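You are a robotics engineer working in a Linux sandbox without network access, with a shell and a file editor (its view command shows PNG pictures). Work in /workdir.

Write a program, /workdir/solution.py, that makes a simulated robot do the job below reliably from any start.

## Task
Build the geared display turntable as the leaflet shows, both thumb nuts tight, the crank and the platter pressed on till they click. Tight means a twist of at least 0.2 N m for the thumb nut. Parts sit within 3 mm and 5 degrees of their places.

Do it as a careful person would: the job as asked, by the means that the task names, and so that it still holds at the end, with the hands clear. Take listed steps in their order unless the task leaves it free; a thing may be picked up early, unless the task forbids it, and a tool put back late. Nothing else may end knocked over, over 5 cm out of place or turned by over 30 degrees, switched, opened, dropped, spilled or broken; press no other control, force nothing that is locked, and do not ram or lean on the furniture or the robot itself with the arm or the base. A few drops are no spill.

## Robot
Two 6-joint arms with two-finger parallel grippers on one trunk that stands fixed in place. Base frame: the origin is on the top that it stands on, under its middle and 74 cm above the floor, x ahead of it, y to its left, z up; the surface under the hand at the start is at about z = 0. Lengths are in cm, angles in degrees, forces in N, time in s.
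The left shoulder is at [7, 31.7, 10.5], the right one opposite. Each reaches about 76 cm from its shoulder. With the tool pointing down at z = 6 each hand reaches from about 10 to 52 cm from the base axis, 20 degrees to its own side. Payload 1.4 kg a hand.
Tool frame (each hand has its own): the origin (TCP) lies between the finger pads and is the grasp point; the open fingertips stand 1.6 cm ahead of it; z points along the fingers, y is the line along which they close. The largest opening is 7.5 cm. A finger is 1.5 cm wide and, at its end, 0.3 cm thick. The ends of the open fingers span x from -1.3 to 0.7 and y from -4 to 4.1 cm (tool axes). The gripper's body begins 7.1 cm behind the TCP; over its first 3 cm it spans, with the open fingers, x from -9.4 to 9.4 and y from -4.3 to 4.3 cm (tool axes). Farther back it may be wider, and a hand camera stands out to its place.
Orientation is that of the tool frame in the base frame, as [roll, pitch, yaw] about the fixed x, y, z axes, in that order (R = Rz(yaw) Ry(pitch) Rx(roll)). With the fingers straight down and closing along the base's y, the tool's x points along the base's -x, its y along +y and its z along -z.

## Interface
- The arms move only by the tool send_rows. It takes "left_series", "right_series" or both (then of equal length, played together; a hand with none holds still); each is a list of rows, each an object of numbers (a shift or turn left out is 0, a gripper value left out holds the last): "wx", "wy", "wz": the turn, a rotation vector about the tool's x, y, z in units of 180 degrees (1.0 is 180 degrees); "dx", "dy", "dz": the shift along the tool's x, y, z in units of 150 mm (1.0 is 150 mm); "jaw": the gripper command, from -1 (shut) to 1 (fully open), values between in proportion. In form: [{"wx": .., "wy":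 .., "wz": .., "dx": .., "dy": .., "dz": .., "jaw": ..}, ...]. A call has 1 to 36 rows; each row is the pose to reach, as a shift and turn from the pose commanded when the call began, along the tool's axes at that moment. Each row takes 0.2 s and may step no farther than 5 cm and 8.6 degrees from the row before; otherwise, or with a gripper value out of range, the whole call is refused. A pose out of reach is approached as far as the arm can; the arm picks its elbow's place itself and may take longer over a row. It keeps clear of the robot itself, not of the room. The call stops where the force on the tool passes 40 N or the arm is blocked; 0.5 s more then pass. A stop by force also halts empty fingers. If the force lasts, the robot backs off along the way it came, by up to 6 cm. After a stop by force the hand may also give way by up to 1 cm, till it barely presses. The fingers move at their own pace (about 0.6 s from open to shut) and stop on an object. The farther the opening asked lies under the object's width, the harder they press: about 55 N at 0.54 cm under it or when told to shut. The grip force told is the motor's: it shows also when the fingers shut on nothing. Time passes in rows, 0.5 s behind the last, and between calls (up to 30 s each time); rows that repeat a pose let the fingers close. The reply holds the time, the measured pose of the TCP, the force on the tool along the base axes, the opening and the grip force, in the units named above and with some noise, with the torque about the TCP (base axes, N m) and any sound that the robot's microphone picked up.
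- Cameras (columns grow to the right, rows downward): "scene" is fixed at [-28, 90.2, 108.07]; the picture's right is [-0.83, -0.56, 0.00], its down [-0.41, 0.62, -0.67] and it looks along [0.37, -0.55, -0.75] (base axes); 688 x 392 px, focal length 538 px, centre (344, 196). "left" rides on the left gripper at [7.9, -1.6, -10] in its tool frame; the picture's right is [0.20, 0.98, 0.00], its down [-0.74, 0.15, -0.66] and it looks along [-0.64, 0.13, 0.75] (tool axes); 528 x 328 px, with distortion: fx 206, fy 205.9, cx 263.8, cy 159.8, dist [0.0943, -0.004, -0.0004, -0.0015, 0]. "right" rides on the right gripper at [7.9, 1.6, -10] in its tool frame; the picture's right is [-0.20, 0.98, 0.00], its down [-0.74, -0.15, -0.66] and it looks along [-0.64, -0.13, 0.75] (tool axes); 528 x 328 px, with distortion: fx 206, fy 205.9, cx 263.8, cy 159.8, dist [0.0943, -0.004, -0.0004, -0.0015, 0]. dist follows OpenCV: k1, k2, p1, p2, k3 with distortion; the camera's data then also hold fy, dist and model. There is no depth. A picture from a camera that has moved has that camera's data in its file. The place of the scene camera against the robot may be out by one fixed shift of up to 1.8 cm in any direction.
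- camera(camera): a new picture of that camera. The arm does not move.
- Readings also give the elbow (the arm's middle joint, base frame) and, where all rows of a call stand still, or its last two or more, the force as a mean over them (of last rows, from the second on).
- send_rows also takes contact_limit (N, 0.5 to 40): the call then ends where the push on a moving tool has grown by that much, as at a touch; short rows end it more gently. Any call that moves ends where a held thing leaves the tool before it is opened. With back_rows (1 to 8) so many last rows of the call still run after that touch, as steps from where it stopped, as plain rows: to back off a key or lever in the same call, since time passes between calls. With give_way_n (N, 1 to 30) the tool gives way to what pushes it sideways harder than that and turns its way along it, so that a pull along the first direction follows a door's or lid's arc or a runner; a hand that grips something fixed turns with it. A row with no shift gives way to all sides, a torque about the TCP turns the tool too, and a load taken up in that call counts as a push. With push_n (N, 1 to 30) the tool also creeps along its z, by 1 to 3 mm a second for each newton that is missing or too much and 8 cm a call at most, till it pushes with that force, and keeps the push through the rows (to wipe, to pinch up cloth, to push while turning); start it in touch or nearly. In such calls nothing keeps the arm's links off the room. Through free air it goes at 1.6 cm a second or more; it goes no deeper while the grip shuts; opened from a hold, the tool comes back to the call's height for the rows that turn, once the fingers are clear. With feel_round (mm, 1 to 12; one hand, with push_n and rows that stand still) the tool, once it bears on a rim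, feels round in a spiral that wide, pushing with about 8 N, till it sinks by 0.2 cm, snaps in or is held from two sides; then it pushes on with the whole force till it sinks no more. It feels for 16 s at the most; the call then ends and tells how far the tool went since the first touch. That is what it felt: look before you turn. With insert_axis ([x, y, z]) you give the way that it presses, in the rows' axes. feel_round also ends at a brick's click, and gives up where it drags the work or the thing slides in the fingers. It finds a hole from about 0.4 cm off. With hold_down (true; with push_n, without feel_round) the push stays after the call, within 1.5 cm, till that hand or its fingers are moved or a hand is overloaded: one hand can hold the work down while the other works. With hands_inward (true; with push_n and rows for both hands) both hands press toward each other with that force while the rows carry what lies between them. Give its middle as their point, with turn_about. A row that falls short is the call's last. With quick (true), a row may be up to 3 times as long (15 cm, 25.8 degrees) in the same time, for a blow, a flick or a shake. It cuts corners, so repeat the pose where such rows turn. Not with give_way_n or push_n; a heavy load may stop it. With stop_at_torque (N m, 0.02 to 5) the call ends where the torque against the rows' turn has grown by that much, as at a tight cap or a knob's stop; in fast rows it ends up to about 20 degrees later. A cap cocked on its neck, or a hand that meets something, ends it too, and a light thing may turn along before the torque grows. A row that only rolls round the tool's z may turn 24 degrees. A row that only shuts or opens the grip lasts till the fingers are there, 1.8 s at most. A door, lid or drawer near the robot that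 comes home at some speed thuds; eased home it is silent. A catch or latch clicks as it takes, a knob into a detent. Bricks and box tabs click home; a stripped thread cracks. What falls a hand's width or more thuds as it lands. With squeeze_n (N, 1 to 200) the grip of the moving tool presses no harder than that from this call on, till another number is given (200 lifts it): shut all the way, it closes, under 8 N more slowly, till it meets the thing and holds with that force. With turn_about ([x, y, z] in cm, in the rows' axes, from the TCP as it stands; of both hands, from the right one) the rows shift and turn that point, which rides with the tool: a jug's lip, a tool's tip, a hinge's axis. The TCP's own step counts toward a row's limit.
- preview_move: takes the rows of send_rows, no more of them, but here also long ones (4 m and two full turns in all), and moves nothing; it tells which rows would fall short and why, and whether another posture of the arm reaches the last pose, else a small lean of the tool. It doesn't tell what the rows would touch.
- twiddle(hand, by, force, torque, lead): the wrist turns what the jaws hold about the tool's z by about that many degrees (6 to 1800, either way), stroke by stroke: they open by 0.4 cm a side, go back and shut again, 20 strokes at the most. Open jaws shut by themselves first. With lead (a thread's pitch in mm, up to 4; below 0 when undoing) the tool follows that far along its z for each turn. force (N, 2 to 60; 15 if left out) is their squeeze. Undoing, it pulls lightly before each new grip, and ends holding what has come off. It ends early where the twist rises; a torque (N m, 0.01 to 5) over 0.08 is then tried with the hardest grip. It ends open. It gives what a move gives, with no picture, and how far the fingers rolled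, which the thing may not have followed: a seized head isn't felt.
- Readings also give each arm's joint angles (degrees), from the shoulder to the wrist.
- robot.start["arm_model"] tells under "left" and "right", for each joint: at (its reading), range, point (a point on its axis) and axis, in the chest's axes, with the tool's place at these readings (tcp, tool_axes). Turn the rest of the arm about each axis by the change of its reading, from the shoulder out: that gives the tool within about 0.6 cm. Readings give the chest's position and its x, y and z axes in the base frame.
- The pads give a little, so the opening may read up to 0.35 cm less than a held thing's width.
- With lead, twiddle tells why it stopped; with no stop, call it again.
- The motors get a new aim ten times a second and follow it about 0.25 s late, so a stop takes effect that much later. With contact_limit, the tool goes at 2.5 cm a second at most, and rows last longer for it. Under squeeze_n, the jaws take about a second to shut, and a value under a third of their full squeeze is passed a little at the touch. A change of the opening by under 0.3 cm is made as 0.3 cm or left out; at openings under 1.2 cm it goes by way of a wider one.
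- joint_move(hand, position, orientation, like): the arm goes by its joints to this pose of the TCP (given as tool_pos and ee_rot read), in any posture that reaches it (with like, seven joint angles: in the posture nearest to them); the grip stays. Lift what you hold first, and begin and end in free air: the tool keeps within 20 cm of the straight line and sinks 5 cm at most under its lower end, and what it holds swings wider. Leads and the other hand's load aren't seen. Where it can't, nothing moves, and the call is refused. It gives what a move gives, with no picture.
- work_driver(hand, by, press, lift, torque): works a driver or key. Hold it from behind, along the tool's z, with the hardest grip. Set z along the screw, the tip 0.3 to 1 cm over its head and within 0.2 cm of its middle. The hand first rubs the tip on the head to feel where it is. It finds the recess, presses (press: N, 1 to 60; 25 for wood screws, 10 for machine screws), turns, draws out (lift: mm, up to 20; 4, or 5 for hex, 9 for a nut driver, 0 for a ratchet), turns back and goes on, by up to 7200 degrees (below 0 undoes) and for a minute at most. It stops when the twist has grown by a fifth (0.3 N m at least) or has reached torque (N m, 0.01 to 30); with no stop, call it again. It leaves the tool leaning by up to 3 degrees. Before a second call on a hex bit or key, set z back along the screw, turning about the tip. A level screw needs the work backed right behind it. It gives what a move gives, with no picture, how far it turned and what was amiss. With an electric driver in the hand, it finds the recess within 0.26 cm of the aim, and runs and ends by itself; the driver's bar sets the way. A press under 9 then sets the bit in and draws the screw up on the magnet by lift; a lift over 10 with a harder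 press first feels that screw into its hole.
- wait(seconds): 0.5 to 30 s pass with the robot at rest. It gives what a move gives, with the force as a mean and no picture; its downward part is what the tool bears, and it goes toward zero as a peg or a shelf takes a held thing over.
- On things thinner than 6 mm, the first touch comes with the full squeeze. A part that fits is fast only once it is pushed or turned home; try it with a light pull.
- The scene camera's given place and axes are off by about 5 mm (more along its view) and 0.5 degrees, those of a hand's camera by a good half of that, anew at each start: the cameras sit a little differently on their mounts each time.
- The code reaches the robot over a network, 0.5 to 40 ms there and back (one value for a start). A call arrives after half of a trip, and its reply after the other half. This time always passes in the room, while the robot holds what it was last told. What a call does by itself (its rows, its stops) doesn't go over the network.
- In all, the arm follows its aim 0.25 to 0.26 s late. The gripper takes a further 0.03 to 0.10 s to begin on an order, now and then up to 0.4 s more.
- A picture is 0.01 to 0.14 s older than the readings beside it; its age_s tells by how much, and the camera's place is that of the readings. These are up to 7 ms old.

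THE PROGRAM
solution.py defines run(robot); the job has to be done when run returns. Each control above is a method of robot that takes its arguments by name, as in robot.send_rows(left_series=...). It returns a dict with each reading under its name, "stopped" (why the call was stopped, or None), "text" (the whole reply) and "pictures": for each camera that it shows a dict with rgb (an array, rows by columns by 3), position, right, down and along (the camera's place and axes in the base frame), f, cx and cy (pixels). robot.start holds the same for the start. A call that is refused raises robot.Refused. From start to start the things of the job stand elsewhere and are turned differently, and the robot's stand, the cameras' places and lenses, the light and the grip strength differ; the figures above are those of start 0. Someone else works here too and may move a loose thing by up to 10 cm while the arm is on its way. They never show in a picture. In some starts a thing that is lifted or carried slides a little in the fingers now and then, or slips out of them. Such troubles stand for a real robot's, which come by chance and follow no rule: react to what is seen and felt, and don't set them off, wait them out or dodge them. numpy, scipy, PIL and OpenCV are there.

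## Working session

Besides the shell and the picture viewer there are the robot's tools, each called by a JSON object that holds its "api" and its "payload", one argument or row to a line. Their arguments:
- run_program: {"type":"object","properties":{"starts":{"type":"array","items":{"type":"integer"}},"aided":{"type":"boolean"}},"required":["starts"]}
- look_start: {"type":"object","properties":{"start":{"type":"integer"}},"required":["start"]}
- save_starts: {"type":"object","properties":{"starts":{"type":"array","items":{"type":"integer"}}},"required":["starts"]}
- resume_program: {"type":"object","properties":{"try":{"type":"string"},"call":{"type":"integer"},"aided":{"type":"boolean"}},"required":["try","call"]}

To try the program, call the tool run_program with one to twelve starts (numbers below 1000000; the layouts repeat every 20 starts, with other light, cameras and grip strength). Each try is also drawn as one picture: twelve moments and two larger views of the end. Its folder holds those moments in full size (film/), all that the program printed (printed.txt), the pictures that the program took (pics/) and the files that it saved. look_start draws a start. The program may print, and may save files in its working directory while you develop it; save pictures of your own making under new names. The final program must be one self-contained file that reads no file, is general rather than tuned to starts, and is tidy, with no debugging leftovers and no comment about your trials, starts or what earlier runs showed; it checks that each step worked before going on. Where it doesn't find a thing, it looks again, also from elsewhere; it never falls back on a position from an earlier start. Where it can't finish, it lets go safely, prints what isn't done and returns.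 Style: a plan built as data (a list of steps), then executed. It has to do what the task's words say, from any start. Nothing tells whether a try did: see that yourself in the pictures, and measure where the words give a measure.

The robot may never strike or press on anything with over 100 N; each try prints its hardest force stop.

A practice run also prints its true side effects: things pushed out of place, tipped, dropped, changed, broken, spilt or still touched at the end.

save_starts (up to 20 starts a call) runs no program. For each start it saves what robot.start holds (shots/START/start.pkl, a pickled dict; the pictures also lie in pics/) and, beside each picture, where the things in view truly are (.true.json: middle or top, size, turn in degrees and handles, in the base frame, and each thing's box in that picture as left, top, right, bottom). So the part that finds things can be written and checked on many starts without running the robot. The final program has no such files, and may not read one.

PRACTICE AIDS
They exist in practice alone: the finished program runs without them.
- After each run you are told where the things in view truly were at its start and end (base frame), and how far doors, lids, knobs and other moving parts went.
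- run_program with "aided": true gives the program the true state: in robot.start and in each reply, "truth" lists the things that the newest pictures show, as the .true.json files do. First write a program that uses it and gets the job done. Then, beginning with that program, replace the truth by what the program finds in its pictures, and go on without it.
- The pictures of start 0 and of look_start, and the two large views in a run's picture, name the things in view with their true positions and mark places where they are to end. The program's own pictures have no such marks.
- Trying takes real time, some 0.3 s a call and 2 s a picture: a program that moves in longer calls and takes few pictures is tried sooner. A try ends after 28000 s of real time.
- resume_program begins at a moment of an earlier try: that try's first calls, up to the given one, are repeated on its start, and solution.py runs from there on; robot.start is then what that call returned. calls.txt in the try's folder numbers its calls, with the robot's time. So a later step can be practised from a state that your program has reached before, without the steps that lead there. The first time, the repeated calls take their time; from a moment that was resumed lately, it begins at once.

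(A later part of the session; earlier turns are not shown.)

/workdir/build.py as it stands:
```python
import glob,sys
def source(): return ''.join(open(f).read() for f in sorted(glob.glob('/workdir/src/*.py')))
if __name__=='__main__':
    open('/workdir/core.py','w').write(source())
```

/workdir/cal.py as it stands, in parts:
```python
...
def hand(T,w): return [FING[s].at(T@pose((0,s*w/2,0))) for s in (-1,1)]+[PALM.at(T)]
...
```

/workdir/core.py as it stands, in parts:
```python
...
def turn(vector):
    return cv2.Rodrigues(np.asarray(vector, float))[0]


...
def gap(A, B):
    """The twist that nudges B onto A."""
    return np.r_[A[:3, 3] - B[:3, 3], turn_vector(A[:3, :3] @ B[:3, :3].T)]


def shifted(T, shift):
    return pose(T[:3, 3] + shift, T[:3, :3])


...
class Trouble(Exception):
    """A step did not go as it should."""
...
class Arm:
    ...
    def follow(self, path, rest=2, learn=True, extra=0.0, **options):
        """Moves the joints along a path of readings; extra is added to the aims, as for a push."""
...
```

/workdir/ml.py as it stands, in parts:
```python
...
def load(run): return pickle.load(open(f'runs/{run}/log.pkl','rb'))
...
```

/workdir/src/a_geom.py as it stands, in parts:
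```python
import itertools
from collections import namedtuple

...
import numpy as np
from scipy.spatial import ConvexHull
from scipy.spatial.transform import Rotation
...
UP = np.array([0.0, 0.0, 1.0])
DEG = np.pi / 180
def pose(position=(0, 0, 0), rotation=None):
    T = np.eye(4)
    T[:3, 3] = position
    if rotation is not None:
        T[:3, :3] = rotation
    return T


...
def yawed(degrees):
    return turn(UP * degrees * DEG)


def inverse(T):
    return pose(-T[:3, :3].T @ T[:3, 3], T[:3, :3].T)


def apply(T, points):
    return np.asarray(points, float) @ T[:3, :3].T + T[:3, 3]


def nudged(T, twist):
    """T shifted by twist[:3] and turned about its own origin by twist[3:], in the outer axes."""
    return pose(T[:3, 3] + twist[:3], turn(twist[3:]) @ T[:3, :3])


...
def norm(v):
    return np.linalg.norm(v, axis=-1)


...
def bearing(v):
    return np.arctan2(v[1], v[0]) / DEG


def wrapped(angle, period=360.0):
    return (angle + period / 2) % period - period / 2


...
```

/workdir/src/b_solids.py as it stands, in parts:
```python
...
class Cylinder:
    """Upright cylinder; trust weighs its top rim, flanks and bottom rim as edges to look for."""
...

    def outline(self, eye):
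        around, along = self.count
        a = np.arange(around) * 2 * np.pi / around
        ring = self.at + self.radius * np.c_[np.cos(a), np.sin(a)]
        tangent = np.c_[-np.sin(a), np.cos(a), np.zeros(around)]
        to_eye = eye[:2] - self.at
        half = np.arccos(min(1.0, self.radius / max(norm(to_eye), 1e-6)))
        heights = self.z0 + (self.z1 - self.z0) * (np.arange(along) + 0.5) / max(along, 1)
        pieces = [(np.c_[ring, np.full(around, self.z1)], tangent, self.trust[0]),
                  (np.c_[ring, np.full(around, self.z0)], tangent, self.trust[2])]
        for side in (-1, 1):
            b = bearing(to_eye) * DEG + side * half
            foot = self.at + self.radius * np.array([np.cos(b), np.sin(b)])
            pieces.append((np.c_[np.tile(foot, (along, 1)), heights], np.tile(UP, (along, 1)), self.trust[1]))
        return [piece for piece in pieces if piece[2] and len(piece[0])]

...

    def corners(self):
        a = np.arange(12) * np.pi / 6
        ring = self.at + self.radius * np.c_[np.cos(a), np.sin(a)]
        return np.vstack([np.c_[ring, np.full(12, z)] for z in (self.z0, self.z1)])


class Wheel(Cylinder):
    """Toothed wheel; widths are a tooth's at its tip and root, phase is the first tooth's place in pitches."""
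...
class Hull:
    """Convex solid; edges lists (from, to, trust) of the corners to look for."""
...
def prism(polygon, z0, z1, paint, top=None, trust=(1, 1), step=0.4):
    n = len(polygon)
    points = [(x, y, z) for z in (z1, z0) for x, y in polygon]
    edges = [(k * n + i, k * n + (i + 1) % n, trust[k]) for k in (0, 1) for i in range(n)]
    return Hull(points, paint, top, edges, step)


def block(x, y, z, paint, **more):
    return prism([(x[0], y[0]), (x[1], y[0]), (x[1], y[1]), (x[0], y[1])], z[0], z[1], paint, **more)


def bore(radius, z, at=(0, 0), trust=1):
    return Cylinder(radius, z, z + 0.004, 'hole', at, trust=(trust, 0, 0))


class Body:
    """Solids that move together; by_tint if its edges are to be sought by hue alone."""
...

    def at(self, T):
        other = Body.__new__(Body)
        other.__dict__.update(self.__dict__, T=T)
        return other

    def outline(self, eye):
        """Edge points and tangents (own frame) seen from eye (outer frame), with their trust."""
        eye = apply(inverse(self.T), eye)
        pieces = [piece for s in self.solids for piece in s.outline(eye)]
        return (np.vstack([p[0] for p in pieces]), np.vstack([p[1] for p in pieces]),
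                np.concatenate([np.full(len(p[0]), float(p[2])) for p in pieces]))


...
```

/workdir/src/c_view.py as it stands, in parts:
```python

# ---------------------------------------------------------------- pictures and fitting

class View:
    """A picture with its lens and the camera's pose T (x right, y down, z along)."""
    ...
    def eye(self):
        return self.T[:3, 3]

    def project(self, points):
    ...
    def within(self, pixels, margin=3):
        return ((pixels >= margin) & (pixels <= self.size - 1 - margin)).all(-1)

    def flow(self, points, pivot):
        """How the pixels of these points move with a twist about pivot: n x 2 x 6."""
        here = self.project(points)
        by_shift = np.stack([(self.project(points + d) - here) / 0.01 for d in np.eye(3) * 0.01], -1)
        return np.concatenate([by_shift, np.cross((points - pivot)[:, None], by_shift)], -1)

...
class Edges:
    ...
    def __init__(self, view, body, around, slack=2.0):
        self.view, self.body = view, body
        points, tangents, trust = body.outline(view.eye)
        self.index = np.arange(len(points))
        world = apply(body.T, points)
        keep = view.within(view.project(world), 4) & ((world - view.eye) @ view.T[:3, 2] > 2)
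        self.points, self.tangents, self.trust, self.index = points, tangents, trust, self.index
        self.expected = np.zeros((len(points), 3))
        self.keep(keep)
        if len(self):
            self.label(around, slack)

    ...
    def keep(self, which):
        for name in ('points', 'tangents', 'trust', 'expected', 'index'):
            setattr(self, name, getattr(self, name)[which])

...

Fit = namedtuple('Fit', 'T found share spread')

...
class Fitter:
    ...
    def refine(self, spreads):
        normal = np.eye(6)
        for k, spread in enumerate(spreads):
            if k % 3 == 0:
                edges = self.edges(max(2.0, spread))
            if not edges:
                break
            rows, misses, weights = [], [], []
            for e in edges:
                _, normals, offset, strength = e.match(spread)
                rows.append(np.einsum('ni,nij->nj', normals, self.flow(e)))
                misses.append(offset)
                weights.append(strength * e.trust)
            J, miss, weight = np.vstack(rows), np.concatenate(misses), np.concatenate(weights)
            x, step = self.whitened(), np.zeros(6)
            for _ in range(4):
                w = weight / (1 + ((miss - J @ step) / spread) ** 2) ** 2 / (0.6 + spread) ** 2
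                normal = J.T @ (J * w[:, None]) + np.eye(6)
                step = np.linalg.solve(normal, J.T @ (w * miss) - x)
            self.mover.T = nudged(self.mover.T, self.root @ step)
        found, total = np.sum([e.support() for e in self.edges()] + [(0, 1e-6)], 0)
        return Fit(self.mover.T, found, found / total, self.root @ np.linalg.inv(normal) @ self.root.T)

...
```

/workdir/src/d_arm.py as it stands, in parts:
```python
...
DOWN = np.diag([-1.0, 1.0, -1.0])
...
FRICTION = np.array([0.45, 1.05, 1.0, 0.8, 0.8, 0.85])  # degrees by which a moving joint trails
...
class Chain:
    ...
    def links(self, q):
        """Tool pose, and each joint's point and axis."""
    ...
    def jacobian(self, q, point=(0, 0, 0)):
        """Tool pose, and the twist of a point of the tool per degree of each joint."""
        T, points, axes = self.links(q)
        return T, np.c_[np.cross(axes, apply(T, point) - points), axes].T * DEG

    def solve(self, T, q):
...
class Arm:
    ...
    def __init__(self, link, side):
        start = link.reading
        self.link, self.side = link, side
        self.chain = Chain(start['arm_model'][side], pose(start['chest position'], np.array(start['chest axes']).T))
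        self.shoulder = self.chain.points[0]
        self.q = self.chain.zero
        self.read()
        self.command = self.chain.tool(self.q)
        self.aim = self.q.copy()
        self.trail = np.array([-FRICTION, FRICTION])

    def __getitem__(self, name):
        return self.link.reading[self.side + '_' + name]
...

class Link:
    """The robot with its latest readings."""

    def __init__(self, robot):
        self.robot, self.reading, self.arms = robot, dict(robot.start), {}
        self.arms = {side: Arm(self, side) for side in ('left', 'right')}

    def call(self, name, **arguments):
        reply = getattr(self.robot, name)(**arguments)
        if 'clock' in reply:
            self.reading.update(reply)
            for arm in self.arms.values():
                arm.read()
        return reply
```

View /workdir/v/a.png

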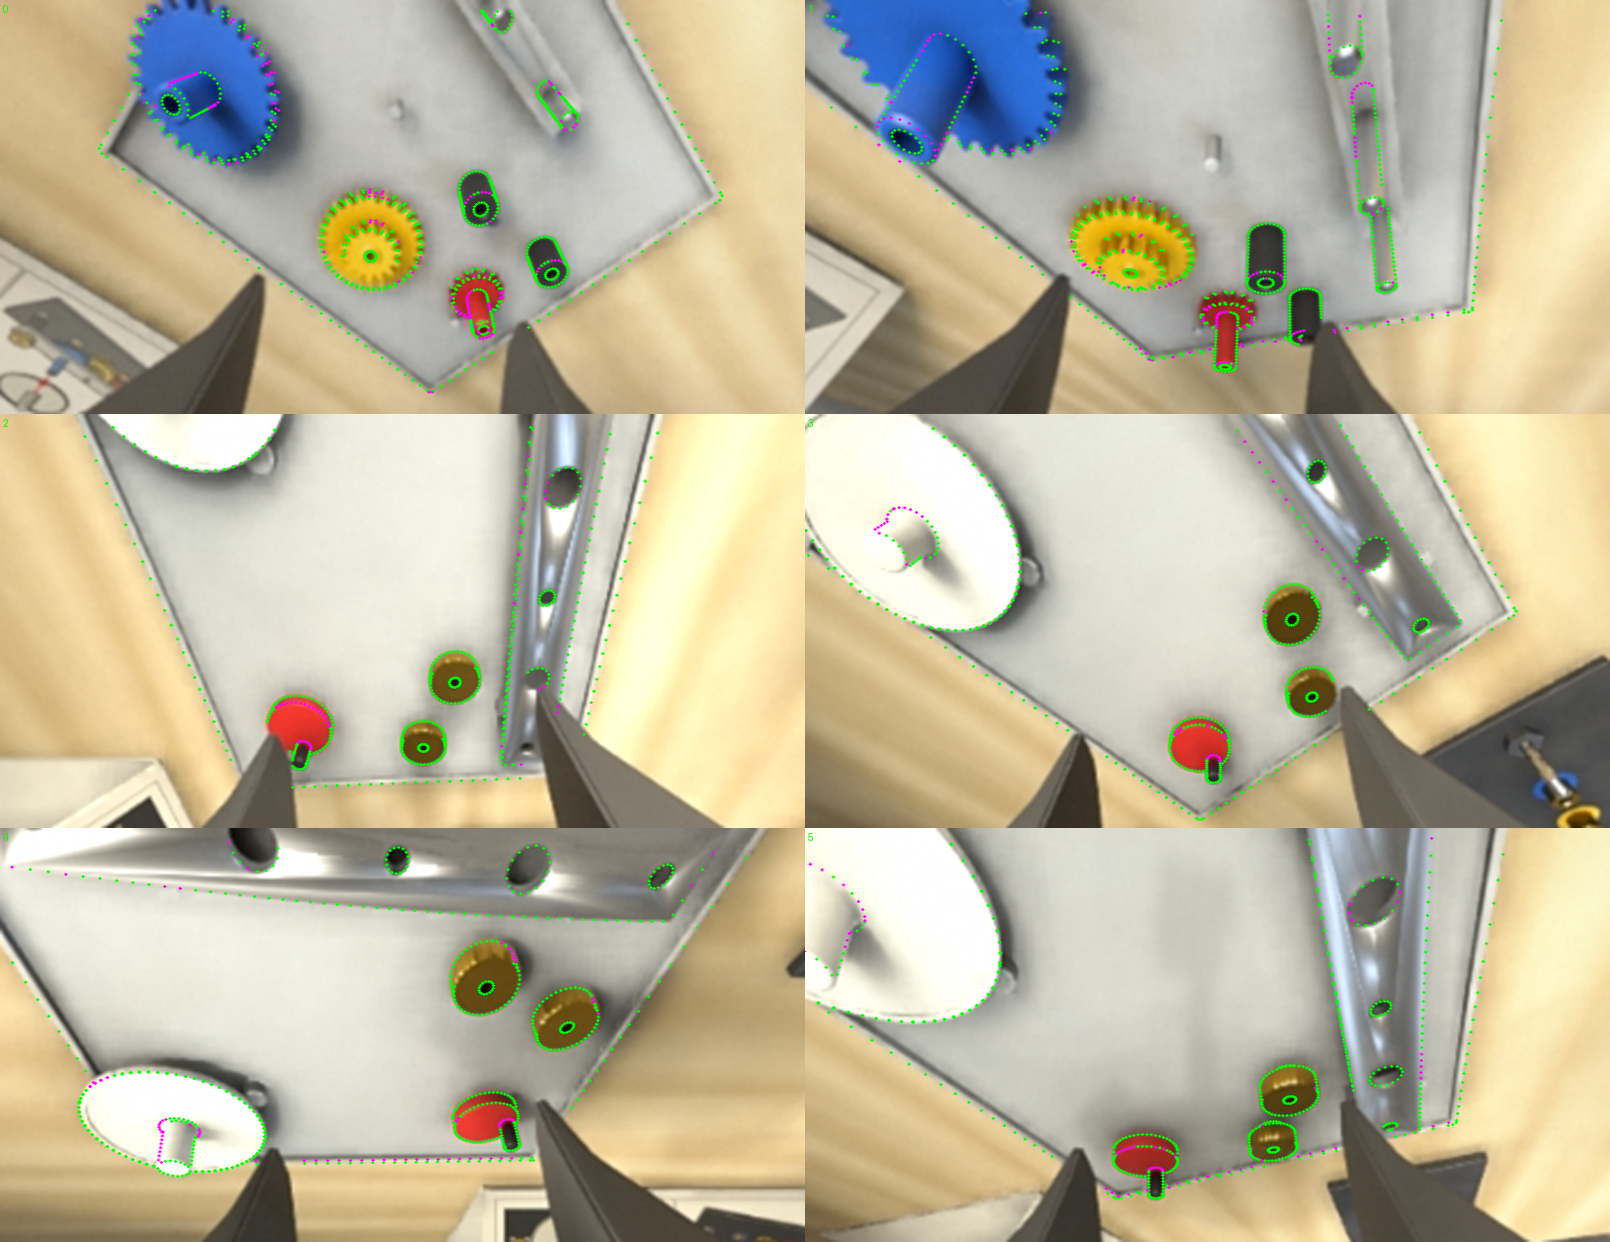

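```bash
cd /workdir; python - <<'E'
s=open('src/b_solids.py').read()
s=s.replace('''    def corners(self):
        a = np.arange(12) * np.pi / 6''','''    def distance(self, points):
        out = np.stack([norm(points[:, :2] - self.at) - self.radius,
                        np.maximum(points[:, 2] - self.z1, self.z0 - points[:, 2])], -1)
        return norm(np.maximum(out, 0)) + np.minimum(out.max(-1), 0)

    def corners(self):
        a = np.arange(12) * np.pi / 6''')
s=s.replace('''    def corners(self):
        return self.points
''','''    def distance(self, points):
        return (points @ self.planes[:, :3].T + self.planes[:, 3]).max(1)

    def corners(self):
        return self.points
''')
s=s.replace('''def bore(radius, z, at=(0, 0), trust=1):
    return Cylinder(radius, z, z + 0.004, 'hole', at, trust=(trust, 0, 0))''','''def bore(radius, z, at=(0, 0), trust=1):
    return Cylinder(radius, z, z + 0.004, 'hole', at, trust=(trust, 0, 0))''')
s=s.replace('''    def outline(self, eye):
        """Edge points and tangents (own''','''    def distance(self, points):
        own = apply(inverse(self.T), points)
        return np.min([s.distance(own) for s in self.solids], 0)

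    def outline(self, eye):
        """Edge points and tangents (own''')
s=s.replace('''    def at(self, T):
        other = Body.__new__(Body)
        other.__dict__.update(self.__dict__, T=T)
        return other
''','''    def at(self, T, name=None):
        other = copy.copy(self)
        other.T, other.name = T, name or self.name
        return other
''')
s=s.replace("        pieces = [piece for s in self.solids for piece in s.outline(eye)]\n","        pieces = [piece for s in self.solids for piece in s.outline(eye)] + [(np.zeros((0, 3)),) * 2 + (0,)]\n")
open('src/b_solids.py','w').write(s)
s=open('src/a_geom.py').read()
s=s.replace("import itertools\n","import copy\nimport itertools\n")
open('src/a_geom.py','w').write(s)
s=open('src/c_view.py').read()
s=s.replace("'T found share spread'","'T found share certainty'")
s=s.replace("        return Fit(self.mover.T, found, found / total, self.root @ np.linalg.inv(normal) @ self.root.T)","        whiten = np.linalg.inv(self.root)\n        return Fit(self.mover.T, found, found / total, whiten.T @ (normal - np.eye(6)) @ whiten)")
s=s.replace("""        self.index = np.arange(len(points))
        world""","        world").replace("self.points, self.tangents, self.trust, self.index = points, tangents, trust, self.index","self.points, self.tangents, self.trust, self.index = points, tangents, trust, np.arange(len(points))")
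s=s.replace("        keep = view.within(view.project(world), 4) & ((world - view.eye) @ view.T[:3, 2] > 2)\n","        keep = view.sees(world, 4)\n")
s=s.replace('''    def flow(self, points, pivot):''','''    def sees(self, points, margin=3):
        return self.within(self.project(points), margin) & ((points - self.eye) @ self.T[:3, 2] > 2)

    def flow(self, points, pivot):''')
open('src/c_view.py','w').write(s)
E
cat > src/e_kit.py <<'E'


# ---------------------------------------------------------------- the kit, as the leaflet draws it

RED_X, YELLOW_X, BLUE_X, STUD_X = -4.5, -0.5, 3.5, 8.8      # along the base
PLATE_TOP, FOOT_TOP, BUSH_TOP, STUD_TOP = 1.0, 1.7, 2.3, 5.6
TRAY_FLOOR = 0.5
RACK_PLACES = [(x, -6.2, 0.8) for x in (-1, 3, 7)]
BRIDGE_REST = (0, -7.2, 1.4)


def base_solids():
    solids = [block((-10.8, 10.8), (-4.8, 4.8), (0.3, PLATE_TOP), 'flank', top='plate', trust=(1, 0.4))]
    for x, colour in ((RED_X, 'red'), (YELLOW_X, 'yellow'), (BLUE_X, 'blue')):
        solids += [Cylinder(1.12, PLATE_TOP, PLATE_TOP + 0.01, colour, (x, 0), trust=(1, 0, 0)),
                   Cylinder(0.68, PLATE_TOP, BUSH_TOP - 0.02, 'brass', (x, 0), trust=(1, 1, 0.5)),
                   bore(0.32, BUSH_TOP - 0.02, (x, 0), 0.3)]
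    corners = np.arange(6) * np.pi / 3
    for x in (-STUD_X, STUD_X):
        solids += [prism(np.c_[x + 0.97 * np.cos(corners), 0.97 * np.sin(corners)], PLATE_TOP, FOOT_TOP,
                         'steel', 'bright', trust=(0.5, 0), step=0.25),
                   Cylinder(0.29, FOOT_TOP, STUD_TOP - 0.02, 'steel', (x, 0), trust=(0.7, 0.7, 0))]
    return solids


def tray_solids(x, y):
    walls = [((-x, x), (-y, 0.3 - y)), ((-x, x), (y - 0.3, y)), ((-x, 0.3 - x), (-y, y)), ((x - 0.3, x), (-y, y))]
    return [block((-x, x), (-y, y), (0, TRAY_FLOOR), 'tray', trust=(0, 1), step=0.7)] + \
        [block(*wall, (0, 0.9), 'tray', trust=(1, 0), step=0.7) for wall in walls]


def pinion(z0, z1, colour):
    return Wheel(14, 1.55, 1.15, (0.21, 0.40), z0, z1, 'dark ' + colour, colour)


def wheel(z0, z1, colour):
    return Wheel(26, 2.75, 2.35, (0.23, 0.38), z0, z1, 'dark ' + colour, colour, phase=0.5)


def shaft(z0, z1, colour):
    return [Cylinder(0.58, z0, z1, 'dark ' + colour, top=colour, trust=(1, 1, 0.3)), bore(0.29, z1)]


def hub(radius, z1, paint):
    return Cylinder(radius, 0, z1, paint, trust=(0.3, 0.3, 0.3))


class Kind:
    """A sort of part, with its origin under its middle: where the fingers take it and how wide it is there."""

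    def __init__(self, name, side, solids, width, tips, along=0.0):
        self.name, self.side, self.width = name, side, width
        self.body = Body(name, solids)
        self.plain = Body(name, [s.toothless() if isinstance(s, Wheel) else s for s in solids])
        self.wheels = [s for s in solids if isinstance(s, Wheel)]
        self.height = max(s.corners()[:, 2].max() for s in solids)
        self.grasp = np.array([along, 0, tips])


AXLE = Kind('axle', 'left', [Cylinder(0.295, 0.03, 4.28, 'steel', top='bright')], 0.6, 2.6)
DOUBLE_GEAR = Kind('double gear', 'left', [wheel(0, 0.8, 'yellow'), pinion(0.8, 1.7, 'yellow'),
                                           Cylinder(0.55, 1.7, 1.8, 'yellow', trust=(0, 0, 0)), bore(0.29, 1.8)], 3.05, 0.9)
SMALL_GEAR = Kind('small gear', 'left', [pinion(0, 0.77, 'red'), *shaft(0.77, 3.76, 'red')], 1.2, 2.0)
TALL_GEAR = Kind('tall gear', 'left', [hub(0.6, 0.95, 'dark blue'), wheel(0.95, 1.7, 'blue'),
                                       *shaft(1.7, 4.98, 'blue')], 1.2, 3.0)
SPACER = Kind('spacer', 'left', [Cylinder(0.78, 0, 2.48, 'black', top='soot'), bore(0.32, 2.48)], 1.6, 1.1)
BRIDGE = Kind('bridge', 'right', [block((-10, 10), (-1.32, 1.32), (0, 0.5), 'steel', top='bright', trust=(1, 0.4))] + [
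    bore(r, 0.5, (x, 0)) for x, r in ((-STUD_X, 0.33), (RED_X, 0.63), (YELLOW_X, 0.33), (BLUE_X, 0.63), (STUD_X, 0.33))],
    2.6, -0.35, along=-2.4)
NUT = Kind('thumb nut', 'right', [hub(0.7, 0.55, 'brass'), Cylinder(1.25, 0.55, 1.4, 'brass'), bore(0.28, 1.4)], 2.55, 0.45)
CRANK = Kind('crank', 'right', [hub(0.9, 0.45, 'dark red'), Cylinder(1.77, 0.45, 1.17, 'dark red', top='red'),
                                Cylinder(0.4, 1.17, 2.75, 'black', (-1.2, 0))], 3.6, 0.3)
PLATTER = Kind('platter', 'right', [hub(0.9, 1.0, 'dark white'), Cylinder(4.02, 1.0, 1.4, 'dark white', top='white'),
                                    Cylinder(0.69, 1.4, 3.6, 'dark white', top='white', trust=(0.6, 0.6, 0))], 1.4, 1.8)

BASE = [Body('base', base_solids())]
GEAR_TRAY = [Body('gear tray', tray_solids(11, 9.5), by_tint=True),
             Body('rack', [block((-2.42, 8.42), (-7, -5.4), (TRAY_FLOOR, 1.9), 'rack', top='bright', trust=(1, 0.5))])]
PLATTER_TRAY = [Body('platter tray', tray_solids(12, 10.5), by_tint=True)]


# ---------------------------------------------------------------- the robot's own shape

TIPS = np.array([0.0, 0.0, 1.6])
FINGER_SECTIONS = [(1.6, 0.66, -0.41, 0.0, 0.27), (0.4, 0.70, -1.53, 0.0, 0.465), (-1.13, 0.71, -2.88, 0.08, 0.73),
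                   (-3.0, 0.73, -4.57, 0.19, 1.485), (-4.6, 0.74, -5.61, 0.2, 2.14)]   # z, two x, inner and outer y


def finger(side):
    rings = [[(near, side * inner, z), (near, side * outer, z), (far, side * outer, z), (far, side * inner, z)]
             for z, near, far, inner, outer in FINGER_SECTIONS]
    lengthwise, tip = [(i, i + 4, 1) for i in range(4)], [(i, (i + 1) % 4, 1) for i in range(4)]
    solids = [Hull(a + b, 'finger', edges=lengthwise + (tip if k == 0 else []), step=0.15)
              for k, (a, b) in enumerate(zip(rings, rings[1:]))]
    return Body('finger %d' % side, solids + [block((-6.5, 0.9), sorted((0, side * 2.9)), (-7, -4.6), 'finger', trust=(0, 0))])


def finger_points():
    z, near, far, _, outer = np.array(FINGER_SECTIONS[::-1] + [(1.6, 0.66, -0.41, 0.0, 0.27)]).T
    points = []
    for level in (1.6, 1.1, 0.5, -0.2, -1.1, -2, -3, -4.6):
        a, b, y = (np.interp(level, z, v) for v in (near, far, outer))
        points += [(x, y, level) for x in np.linspace(a, b, int((a - b) / 0.8) + 2)] + [(a, 0, level), (b, 0, level)]
    return np.array(points)


FINGERS = {side: finger(side) for side in (-1, 1)}
FINGER_POINTS = finger_points()
PALM = Body('palm', [block((-9.4, 0.9), (-6.5, 6.5), (-11, -6.3), 'finger', trust=(0, 0)),
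                     block((-8, -1), (-3.5, 3.5), (-24, -11), 'finger', trust=(0, 0))])
HAND_BALLS = np.array([(x, y, -8.6, 2.0) for x in (-7.4, -4.2, -1) for y in (-3.6, 0, 3.6)]
                      + [(x, y, -11, 2.6) for x in (3, 7.3) for y in (-1.4, 1.4)]
                      + [(-4.5, 0, -13, 3.8), (6.5, 0, -13.5, 3.2)])      # x, y, z and radius in the tool's frame
MAST = Body('mast', [Cylinder(5.5, 0, 7, 'unknown', trust=(0, 0, 0)), Cylinder(3, 7, 150, 'unknown', trust=(0, 0, 0))])


def hand_bodies(T, width):
    return [FINGERS[side].at(T @ pose((0, side * width / 2, 0))) for side in (-1, 1)] + [PALM.at(T)]
E
cat > src/f_belief.py <<'E'


# ---------------------------------------------------------------- where things truly are

class Belief:
    """Kalman filter over what the arms' readings miss and where the base and trays stand."""

    def __init__(self):
        self.x, self.P = np.zeros(0), np.zeros((0, 0))

    def add(self, mean, deviation):
        mean, deviation = np.broadcast_arrays(mean, deviation)
        self.x, self.P = np.r_[self.x, mean], block_diag(self.P, np.diag(deviation ** 2.0))
        return slice(len(self.x) - len(mean), len(self.x))

    def reset(self, where, mean, covariance):
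        self.x[where], self.P[where], self.P[:, where] = mean, 0, 0
        self.P[where, where] = covariance

    def loosen(self, where, deviation):
        self.P[where, where] += np.diag(np.square(deviation))

    def fade(self, where, keep, deviation):
        self.x[where] *= keep
        self.P[where] *= keep[:, None]
        self.P[:, where] *= keep
        self.loosen(where, deviation * np.sqrt(1 - keep ** 2))

    def update(self, observe, noise):
        """observe() gives the miss of a measurement and its slope at the present state."""
        prior = self.x.copy()
        for _ in range(3):
            miss, H = observe()
            gain = self.P @ H.T @ np.linalg.inv(H @ self.P @ H.T + noise)
            self.x[:] = prior + gain @ (miss + H @ (self.x - prior))
        rest = np.eye(len(prior)) - gain @ H
        self.P = rest @ self.P @ rest.T + gain @ noise @ gain.T


class Fixture:
    """The base or a tray: it stands level on the table."""

    def __init__(self, belief, bodies):
        self.belief, self.shapes, self.name = belief, bodies, bodies[0].name
        self.state, self.known = belief.add(0.0, np.ones(3)), False

    @property
    def T(self):
        x, y, yaw = self.belief.x[self.state]
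        return pose((x, y, 0), yawed(yaw))

    def bodies(self):
        return [shape.at(self.T) for shape in self.shapes]

    def covers(self, point, margin=0.0):
        return self.shapes[0].at(self.T).distance(np.array([[point[0], point[1], 0.4]]))[0] < margin

    def may_have_moved(self, shift, degrees):
        self.belief.loosen(self.state, (shift, shift, degrees))


class Part:
    """A loose part; it rides on a fixture or in a hand."""

    def __init__(self, name, kind):
        self.name, self.kind, self.carrier, self.local = name, kind, None, np.eye(4)
        self.fitted = False

    @property
    def T(self):
        return self.carrier.T @ self.local

    def put(self, T, carrier=None):
        self.carrier = carrier or self.carrier
        self.local = inverse(self.carrier.T) @ T

    def body(self, T=None):
        return self.kind.body.at(self.T if T is None else T, self.name)


class Hand(Arm):
    """An arm in true coordinates: its readings are corrected by the belief."""

    PLAY = 0.12         # degrees that a joint lies off for no known reason
    LOAD = (-4, 0, -14)

    def __init__(self, link, side, belief):
        self.belief, self.flank = belief, np.zeros(6)
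        super().__init__(link, side)
        self.told_mount = inverse(self.chain.tool(self.q)) @ View(link.reading['pictures'][side]).told
        self.offsets = belief.add(0.0, np.array([1.6, 1.5, 1.5, 2.2, 2.2, 2.5]))
        self.sag = belief.add(np.array([0, 0.4, 0.6, 0.2, 0.2, 0]), np.array([0.01, 0.4, 0.6, 0.4, 0.3, 0.01]))
        self.backlash = belief.add(np.array([0.14, 0, 0, 0.05, 0.05, 0.08]), np.array([0.06, 0.04, 0.04, 0.1, 0.1, 0.1]))
        self.play = belief.add(0.0, np.full(6, self.PLAY))
        self.mounting = belief.add(0.0, np.r_[[0.3] * 3, [0.3 * DEG] * 3])
        self.pictured = self.q.copy()

    def read(self):
        before = self.q
        super().read()
        self.flank = np.clip(self.flank + (self.q - before) / 0.15, -1, 1)

    def lever(self, q):
        return -self.chain.jacobian(q, self.LOAD)[1][2] / DEG / 30

    def true_joints(self, q):
        x = self.belief.x
        return q + x[self.offsets] + x[self.sag] * self.lever(q) - x[self.backlash] * self.flank + x[self.play]

    def tool(self, q):
        return self.chain.tool(self.true_joints(q))

    @property
    def T(self):
        return self.tool(self.q)

    @property
    def mount(self):
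        return nudged(self.told_mount, self.belief.x[self.mounting])

    def joints_for(self, T, near=None):
        """The readings at which the tool is truly at T, or None."""
        if near is None:
            out = bearing(T[:3, 3] - 4.5 * T[:3, 0] - 18 * T[:3, 2] - self.shoulder)
            near = np.array([out, 25, 74, 75, 90, wrapped(out - bearing(T[:3, 1]) + 90) * self.chain.roll_sign])
        true = self.chain.solve(T, near)
        if true is None:
            return None
        q = 2 * true - self.true_joints(true)
        return q + true - self.true_joints(q)

    def camera(self, fixture):
        """The camera's pose, and its twist against a fixture per unit of each state."""
        T, J = self.chain.jacobian(self.true_joints(self.q), self.mount[:3, 3])
        camera, H = T @ self.mount, np.zeros((6, len(self.belief.x)))
        H[:, self.offsets] = H[:, self.play] = J
        H[:, self.sag], H[:, self.backlash] = J * self.lever(self.q), -J * self.flank
        H[:, self.mounting] = np.kron(np.eye(2), T[:3, :3])
        H[:, fixture.state] = -np.c_[np.eye(6)[:, :2], np.r_[np.cross(UP, camera[:3, 3] - fixture.T[:3, 3]), UP] * DEG]
        return camera, H

    def picture(self):
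        view = View(self.link.call('camera', camera=self.side)['pictures'][self.side])
        moved = abs(self.q - self.pictured)
        self.belief.fade(self.play, 0.98 * np.exp(-moved / 3 - moved.max() / 15), self.PLAY)
        self.pictured = self.q.copy()
        view.T, view.hand, view.width = self.T @ self.mount, self, self.width
        return view

    def balls(self, q, width):
        """Balls (x, y, z, radius) that cover the fingers, the hand, the wrist and the arm."""
        T, joints, _ = self.chain.links(self.true_joints(q))
        fingers = np.vstack([(FINGER_POINTS + (0, width / 2, 0)) * (1, side, 1) for side in (-1, 1)])
        foot = np.r_[joints[0, :2], 4]

        def along(a, b, radius):
            return np.c_[np.linspace(a, b, int(norm(b - a) / 4) + 2), np.full(int(norm(b - a) / 4) + 2, radius)]

        return Balls(np.c_[apply(T, fingers), np.zeros(len(fingers))], np.c_[apply(T, HAND_BALLS[:, :3]), HAND_BALLS[:, 3]],
                     np.vstack([along(joints[3], joints[4], 4), along(joints[4], joints[5], 4), along(joints[2], joints[3], 4.5)]),
                     np.vstack([along(foot, joints[1], 4.5), along(joints[1], joints[2], 3.3)]))


Balls = namedtuple('Balls', 'fingers hand forearm upper_arm')


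def apart(a, b):
    return (norm(a[:, None, :3] - b[:, :3]) - a[:, 3:] - b[:, 3]).min()
E
python - <<'E'
s=open('/workdir/src/a_geom.py').read()
s=s.replace("from scipy.spatial import ConvexHull","from scipy.linalg import block_diag\nfrom scipy.spatial import ConvexHull")
open('/workdir/src/a_geom.py','w').write(s)
s=open('/workdir/src/b_solids.py').read()
s=s.replace('''    def outline(self, eye):
        return self.pieces

    def hit(self, eye, rays):
        enter, _''','''    def toothless(self):
        disc = Cylinder(np.mean(self.radii), self.z0, self.z1, 'unknown', trust=(0.5, 0.5, 0.5))
        disc.paint, disc.top = self.paint, self.top
        return disc

    def outline(self, eye):
        return self.pieces

    def hit(self, eye, rays):
        enter, _''')
open('/workdir/src/b_solids.py','w').write(s)
s=open('/workdir/src/d_arm.py').read()
s=s[:s.index("class Link:")]+'''class Link:
    """The robot with its latest readings."""

    def __init__(self, robot):
        self.robot, self.reading, self.arms = robot, dict(robot.start), []

    def call(self, name, **arguments):
        reply = getattr(self.robot, name)(**arguments)
        if 'clock' in reply:
            self.reading.update(reply)
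            for arm in self.arms:
                arm.read()
        return reply
'''
s=s.replace("        self.trail = np.array([-FRICTION, FRICTION])\n","        self.trail = np.array([-FRICTION, FRICTION])\n        link.arms.append(self)\n")
open('/workdir/src/d_arm.py','w').write(s)
E
python build.py; python - <<'E'
from tl import *
st=pickle.load(open('/workdir/shots/1/start.pkl','rb'))
L=Link(type('R',(),{'start':st})); B=Belief()
for s in ('left','right'):
    H=Hand(L,s,B); print(H.chain.range.T,H.q); print(H.chain.solve(pose((30,30 if s=='left' else -30,10),yawed(40)@DOWN),H.q)); print(H.chain.links(H.q)[2])
import json,glob
for s in range(20):
    T={}
    for f in glob.glob(f'/workdir/shots/{s}/pics/*.true.json'):
        d=json.load(open(f)); d=d if isinstance(d,list) else d.get('things',d)
        for t in d: T[t['name']]=t
    print(s,[(n[:6],T[n]['centre'][:2],T[n]['yaw']) for n in T if n in('turntable base','bridge','platter tray') or 'leaf' in n], [T[n]['size'] for n in T if 'leaf' in n])
E
```

```text
[[-148.  -88.    2.  -88.    2. -118.]
 [ 173.  118.  175.   88.  178.  118.]] [ 0.67 24.8  76.22 79.3  89.46  0.68]
[ -5.95   0.99 109.32  69.69  90.    34.05]
[[ 0.    0.   -1.  ]
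 [ 0.01  1.    0.  ]
 [ 0.01  1.   -0.  ]
 [ 0.01  1.   -0.  ]
 [ 1.   -0.01 -0.01]
 [ 0.01  0.01  1.  ]]
[[-148.  -88.    2.  -88.    2. -118.]
 [ 173.  118.  175.   88.  178.  118.]] [ 0.66 25.4  73.67 81.49 89.28  0.93]
[  5.94   0.99 109.33  69.68  90.   -34.06]
[[ 0.    0.    1.  ]
 [-0.01  1.    0.  ]
 [-0.01  1.   -0.  ]
 [-0.01  1.    0.  ]
 [-1.   -0.01  0.01]
 [-0.01  0.01 -1.  ]]
0 [('turnta', [21.4, 14.0], -41.0), ('bridge', [21.8, -14.6], -94.0), ('platte', [29.0, -15.1], -94.0)] []
1 [('turnta', [25.2, -2.4], 18.0), ('bridge', [21.6, -28.8], -88.0), ('platte', [28.7, -28.5], -88.0), ('turnta', [52.8, -3.6], -93.0)] [[42.0, 19.3, 26.5]]
2 [('turnta', [23.9, 7.4], 161.0), ('bridge', [22.3, -22.5], -90.0), ('platte', [29.5, -22.5], -90.0), ('turnta', [55.3, -1.1], -88.0)] [[42.0, 19.3, 26.5]]
3 [('turnta', [21.7, 5.9], -90.0), ('bridge', [22.3, -22.5], -90.0), ('platte', [29.5, -22.5], -90.0)] []
4 [('turnta', [27.7, -11.4], -174.0), ('bridge', [20.6, -31.4], -89.0), ('platte', [27.8, -31.3], -89.0), ('turnta', [57.4, -8.8], -79.0)] [[42.0, 19.3, 26.5]]
5 [('turnta', [22.0, -3.7], 175.0), ('bridge', [22.6, -33.0], -83.0), ('platte', [29.8, -32.2], -83.0), ('turnta', [54.8, 2.2], -91.0)] [[42.0, 19.3, 26.5]]
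6 [('turnta', [23.7, 13.2], -9.0), ('bridge', [22.2, -15.0], -96.0), ('platte', [29.3, -15.8], -96.0)] []
7 [('turnta', [25.0, 1.6], 40.0), ('bridge', [22.3, -22.5], -90.0), ('platte', [29.5, -22.5], -90.0)] []
8 [('turnta', [27.5, 4.0], 172.0), ('bridge', [19.6, -24.5], -95.0), ('platte', [26.7, -25.1], -95.0), ('turnta', [56.8, -1.4], -83.0)] [[42.0, 19.3, 26.5]]
9 [('turnta', [15.5, 4.4], 74.0), ('bridge', [17.3, -22.5], -90.0), ('platte', [24.5, -22.5], -90.0)] []
10 [('turnta', [20.9, 12.9], 2.0), ('bridge', [21.8, -11.2], -99.0), ('platte', [28.9, -12.3], -99.0)] []
11 [('turnta', [28.7, 0.3], 175.0), ('bridge', [22.3, -22.5], -90.0), ('platte', [29.5, -22.5], -90.0)] []
12 [('turnta', [22.9, -2.1], 0.0), ('bridge', [22.1, -21.8], -95.0), ('platte', [29.2, -22.5], -95.0), ('turnta', [56.6, 12.2], -90.0)] [[42.0, 19.3, 26.5]]
13 [('turnta', [28.2, 1.7], 160.0), ('bridge', [22.0, -20.5], -99.0), ('platte', [29.2, -21.6], -99.0), ('turnta', [53.5, 17.1], -85.0)] [[42.0, 19.3, 26.5]]
14 [('turnta', [27.6, 5.1], 170.0), ('bridge', [22.3, -22.5], -90.0), ('platte', [29.5, -22.5], -90.0), ('turnta', [53.6, -3.0], -89.0)] [[42.0, 19.3, 26.5]]
15 [('turnta', [22.1, 5.6], 21.0), ('bridge', [17.4, -21.2], -97.0), ('platte', [24.6, -22.1], -97.0), ('turnta', [51.1, 4.1], -92.0)] [[42.0, 19.3, 26.5]]
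16 [('turnta', [24.6, 1.5], 177.0), ('bridge', [22.3, -22.5], -90.0), ('platte', [29.5, -22.5], -90.0), ('turnta', [55.2, 9.0], -79.0)] [[42.0, 19.3, 26.5]]
17 [('turnta', [29.3, 3.7], -106.0), ('bridge', [21.7, -22.5], -100.0), ('platte', [28.8, -23.8], -100.0), ('turnta', [57.1, 10.9], -100.0)] [[42.0, 19.3, 26.5]]
18 [('turnta', [24.0, -1.1], 10.0), ('bridge', [22.6, -29.7], -84.0), ('platte', [29.8, -28.9], -84.0), ('turnta', [55.3, -8.4], -92.0)] [[42.0, 19.3, 26.5]]
19 [('turnta', [26.1, 3.2], -28.0), ('bridge', [21.4, -20.1], -104.0), ('platte', [28.4, -21.8], -104.0)] []
```

```bash
cd /workdir; python - <<'E'
s=open('src/f_belief.py').read()
s=s.replace('''            near = np.array([out, 25, 74, 75, 90, wrapped(out - bearing(T[:3, 1]) + 90) * self.chain.roll_sign])
''','''            sign = np.sign(self.chain.axes[0, 2])
            near = np.array([sign * out, 25, 74, 75, 90, sign * wrapped(out - bearing(T[:3, 1]) + 90)])
''')
open('src/f_belief.py','w').write(s)
E
cat > src/g_motion.py <<'E'


# ---------------------------------------------------------------- moving about

SAFE_HEIGHT = 13.5


def attitude(heading, pitch=0.0):
    """Fingers down, the camera looking toward heading; pitch swings the fingers that way too."""
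    return yawed(heading) @ turn((0, -pitch * DEG, 0)) @ DOWN


def raised(T, height=SAFE_HEIGHT):
    return shifted(T, UP * max(0.0, height - T[2, 3]))


class Table:
    """The two hands and all that is known to stand around them."""

    def __init__(self, robot):
        self.link, self.belief = Link(robot), Belief()
        self.hands = {side: Hand(self.link, side, self.belief) for side in ('left', 'right')}
        self.base = Fixture(self.belief, BASE)
        self.trays = {'left': Fixture(self.belief, GEAR_TRAY), 'right': Fixture(self.belief, PLATTER_TRAY)}
        self.fixtures = [*self.trays.values(), self.base]
        self.parts = []

    def other(self, hand):
        return self.hands['left' if hand.side == 'right' else 'right']

    def standing(self, but=None):
        """The bodies of everything on the table."""
        return [body for fixture in self.fixtures if fixture.known for body in fixture.bodies()] + \
            [part.body() for part in self.parts if isinstance(part.carrier, Fixture) and part is not but]

    def leaflet(self):
        """The leaflet leans back somewhere behind the trays; this is the nearest that it can be."""
        edges = [apply(f.T, f.shapes[0].solids[0].corners())[:, 0].max() for f in self.fixtures if f.known]
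        return max(edges + [39.0]) + 1.5

    def surroundings(self, hand, but=None, with_other=True):
        """A function that tells how far the fingers, and the rest of the arm, stay clear at given joints."""
        things, wall, other = self.standing(but) + [MAST], self.leaflet(), self.other(hand)
        others = np.vstack(other.balls(other.q, other.width)) if with_other else np.array([[0, 0, 500, 0.0]])

        def clearance(q, width):
            balls = hand.balls(q, width)
            near = np.vstack([balls.fingers, balls.hand, balls.forearm])
            room = near[:, 2].copy()
            for body in things:
                if (norm(near[:, :3] - apply(body.T, body.middle)) - near[:, 3]).min() < body.reach + 2:
                    room = np.minimum(room, body.distance(near[:, :3]))
            room = np.minimum(room, (wall + 0.45 * near[:, 2] - near[:, 0]) * 0.91) - near[:, 3]
            count = len(balls.fingers)
            return room[:count].min(), min(room[count:].min(), apart(balls.hand, balls.upper_arm), apart(near, others) - 1)

        return clearance

    def line(self, hand, T, step=2.0, start=None):
        """Joint readings along the straight way of the tool to T."""
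        q = hand.q if start is None else start
        origin = hand.tool(q)
        way = gap(T, origin)
        count = int(max(norm(way[:3]) / step, norm(way[3:]) / DEG / 6)) + 1
        path = []
        for k in range(1, count + 1):
            q = hand.joints_for(nudged(origin, way * k / count), q)
            if q is None or hand.chain.room(q) < -1:
                raise Trouble('the %s hand cannot reach there' % hand.side)
            path.append(q)
        return path

    def swing(self, hand, start, goal, step=3.0):
        """Joint readings from start to goal that never dip below the straight way's height."""
        heights = hand.tool(start)[2, 3], hand.tool(goal)[2, 3]
        length = max(norm(hand.tool(start)[:3, 3] - hand.tool(goal)[:3, 3]) / step, abs(goal - start).max() / 6.5)
        path = []
        for share in np.linspace(0, 1, int(length * 1.3) + 3)[1:]:
            share -= 0.3 * np.sin(2 * np.pi * share) / (2 * np.pi)
            q = start + (goal - start) * share
            T, height = hand.tool(q), np.interp(share, (0, 1), heights)
            higher = hand.joints_for(raised(T, height), q) if T[2, 3] < height - 0.3 else q
            path.append(q if higher is None else higher)
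        return path

    def route(self, hand, T):
        """Up, across and down again to T."""
        goal = hand.joints_for(raised(T))
        if goal is None or hand.chain.room(goal) < 0:
            raise Trouble('the %s hand cannot reach there' % hand.side)
        up = self.line(hand, raised(hand.T)) if hand.T[2, 3] < SAFE_HEIGHT - 0.5 else [hand.q]
        down = self.line(hand, T, start=goal) if T[2, 3] < SAFE_HEIGHT else []
        return up, self.swing(hand, up[-1], goal), down

    def move(self, hand, path, **options):
        stopped = hand.follow(path, **options)
        if stopped:
            raise Trouble('the %s hand was stopped: %s' % (hand.side, stopped))

    def go(self, hand, T, **options):
        """Takes the hand to T; the other one makes way first if it has to."""
        up, across, down = self.route(hand, T)
        other = self.other(hand)
        in_the_way = np.vstack(other.balls(other.q, other.width))
        if min(apart(np.vstack(hand.balls(q, hand.width)), in_the_way) for q in up + across + down) < 2.0:
            self.park(other)
        self.move(hand, up + across + down, **options)

    def park(self, hand):
        T = pose((26, hand.shoulder[1], SAFE_HEIGHT + 1.5), attitude(0, 8))
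        if norm(gap(T, hand.T)) > 3:
            self.move(hand, sum(self.route(hand, T), []))
E
cat > dev.py <<'E'
import pickle, os, time
class Recorder:
    """Wraps the robot: keeps every reply, and lets the program note things."""
    def __init__(s,robot): s.__dict__.update(r=robot,start=robot.start,Refused=robot.Refused,n=0,f=open('calls.pkl','wb')); pickle.dump(robot.start,s.f)
    def __getattr__(s,name):
        fn=getattr(s.r,name)
        def call(**kw):
            r=fn(**kw); s.n+=1; pickle.dump((name,kw,r),s.f); s.f.flush(); return r
        return call
def read(run):
    f=open(f'/workdir/runs/{run}/calls.pkl','rb'); out=[]
    while True:
        try: out.append(pickle.load(f))
        except (EOFError,pickle.UnpicklingError): return out[0],out[1:]
class Done(BaseException): pass
class Replay:
    class Refused(Exception): pass
    def __init__(s,run,n=0): s.start,s.calls=read(run); s.n=n
    def __getattr__(s,name):
        def call(**kw):
            if s.n>=len(s.calls): raise Done()
            nm,k,r=s.calls[s.n]
            if nm!=name: raise Done(f'call {s.n}: {nm} recorded, {name} asked')
            s.n+=1; return r
        return call
E
python build.py
cat > solution.py <<'E'
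import sys; sys.path.insert(0,'/workdir')
from core import *
from dev import Recorder
np.set_printoptions(precision=2, suppress=True, linewidth=200)
def run(robot):
    W=Table(Recorder(robot))
    for h in W.hands.values(): W.park(h)
    for h in W.hands.values():
        s=np.sign(h.shoulder[1])
        for b,r in ((10,17),(10,27),(-30,27),(-30,17),(-65,17),(-62,29)):
            W.go(h,pose(h.shoulder*(1,1,0)+yawed(s*b)@(r,0,18.5),attitude(s*b,12))); h.picture()
            print(h.side,b,r,h.q,W.surroundings(h)(h.q,7.5))
        W.park(h)
E
```

```text
(no output)
```

{"api": "run_program", "payload": {
  "starts": [20],
  "aided": true
}}

```text
start 20: the program ran to its end; ended at 46 s after 28 calls; force stops 0; side effects: none; picture: runs/007_start20/film.png
truly, at the start (base frame, cm): turntable base middle [21.4, 14.0, 2.8], turned -41.0 degrees; axle middle [22.1, 39.8, 3.0], turned -85.0 degrees; axle middle [22.5, 35.8, 3.0], turned -85.0 degrees; axle middle [22.8, 31.8, 3.0], turned -85.0 degrees; small gear middle [31.8, 46.8, 2.4], turned -85.0 degrees; double gear middle [32.3, 40.2, 1.4], turned -85.0 degrees; tall gear middle [33.0, 32.7, 3.0], turned -85.0 degrees; spacer middle [20.5, 42.3, 1.8], turned -108.0 degrees; spacer middle [25.7, 42.5, 1.8], turned -96.0 degrees; bridge middle [21.8, -14.6, 1.7], turned -94.0 degrees; thumb nut middle [26.4, -16.5, 1.2], turned 171.0 degrees; thumb nut middle [27.8, -11.7, 1.2], turned -94.0 degrees; hand crank middle [29.7, -4.8, 1.9], turned 113.0 degrees; platter middle [32.8, -20.5, 2.3], turned -94.0 degrees; platter tray middle [29.0, -15.1, 0.7], turned -94.0 degrees; gear tray middle [28.4, 39.3, 1.0], turned -85.0 degrees
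truly, at the end (base frame, cm): turntable base middle [21.4, 14.0, 2.8], turned -41.0 degrees; axle middle [22.1, 39.8, 3.0], turned -85.0 degrees; axle middle [22.5, 35.8, 3.0], turned -85.0 degrees; axle middle [22.8, 31.8, 3.0], turned -85.0 degrees; small gear middle [31.8, 46.8, 2.4], turned -85.0 degrees; double gear middle [32.3, 40.2, 1.4], turned -85.0 degrees; tall gear middle [33.0, 32.7, 3.0], turned -85.0 degrees; spacer middle [20.5, 42.3, 1.8], turned -108.0 degrees; spacer middle [25.7, 42.5, 1.8], turned -96.0 degrees; bridge middle [21.8, -14.6, 1.7], turned -94.0 degrees; thumb nut middle [26.4, -16.5, 1.2], turned 171.0 degrees; thumb nut middle [27.8, -11.7, 1.2], turned -94.0 degrees; hand crank middle [29.7, -4.8, 1.9], turned 113.0 degrees; platter middle [32.8, -20.5, 2.3], turned -94.0 degrees; gear tray middle [28.4, 39.3, 1.0], turned -85.0 degrees; platter tray middle [29.0, -15.1, 0.7], turned -94.0 degrees
left 10 17 [-10.06 -22.08 106.65  82.52  90.2   -0.33] (np.float64(16.863008035335067), np.float64(5.678458622324336))
left 10 27 [-10.07  -0.6   89.98  77.75  90.1    0.06] (np.float64(11.978633380130528), np.float64(9.526683051033821))
left -30 27 [29.84 -0.43 89.55 77.97 89.69  0.91] (np.float64(13.650555882571998), np.float64(9.553059576599335))
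left -30 17 [ 30.55 -22.02 107.12  82.02  90.07   0.28] (np.float64(16.658987413985198), np.float64(5.6868632589393))
left -65 17 [ 64.93 -20.87 106.31  82.67  89.78  -0.23] (np.float64(9.606557318098256), np.float64(5.722839170770276))
left -62 29 [62.19  3.48 85.4  78.31 90.1  -0.06] (np.float64(10.787795787215304), np.float64(9.941745741428377))
right 10 17 [ -9.98 -21.76 106.47  82.37  89.58   0.31] (np.float64(16.84687952705449), np.float64(5.743003330040746))
right 10 27 [-10.22  -0.38  90.19  77.89  89.86   0.04] (np.float64(11.936277685246448), np.float64(9.470974198382827))
right -30 27 [29.7  -0.99 89.71 78.19 90.2  -0.54] (np.float64(13.800975098986273), np.float64(9.491368468430661))
right -30 17 [ 30.4  -22.3  107.01  82.29  90.05   0.  ] (np.float64(16.77908506931749), np.float64(5.664222872946282))
right -65 17 [ 65.47 -21.   106.02  82.7   89.74   0.67] (np.float64(9.414168714597489), np.float64(5.748551421007613))
right -62 29 [61.81  3.5  85.32 78.65 89.9   0.01] (np.float64(10.910790671664861), np.float64(9.8681624284281))
```

```bash
cd /workdir; sed -i '/print(h.side/d' solution.py
```

```text
(no output)
```

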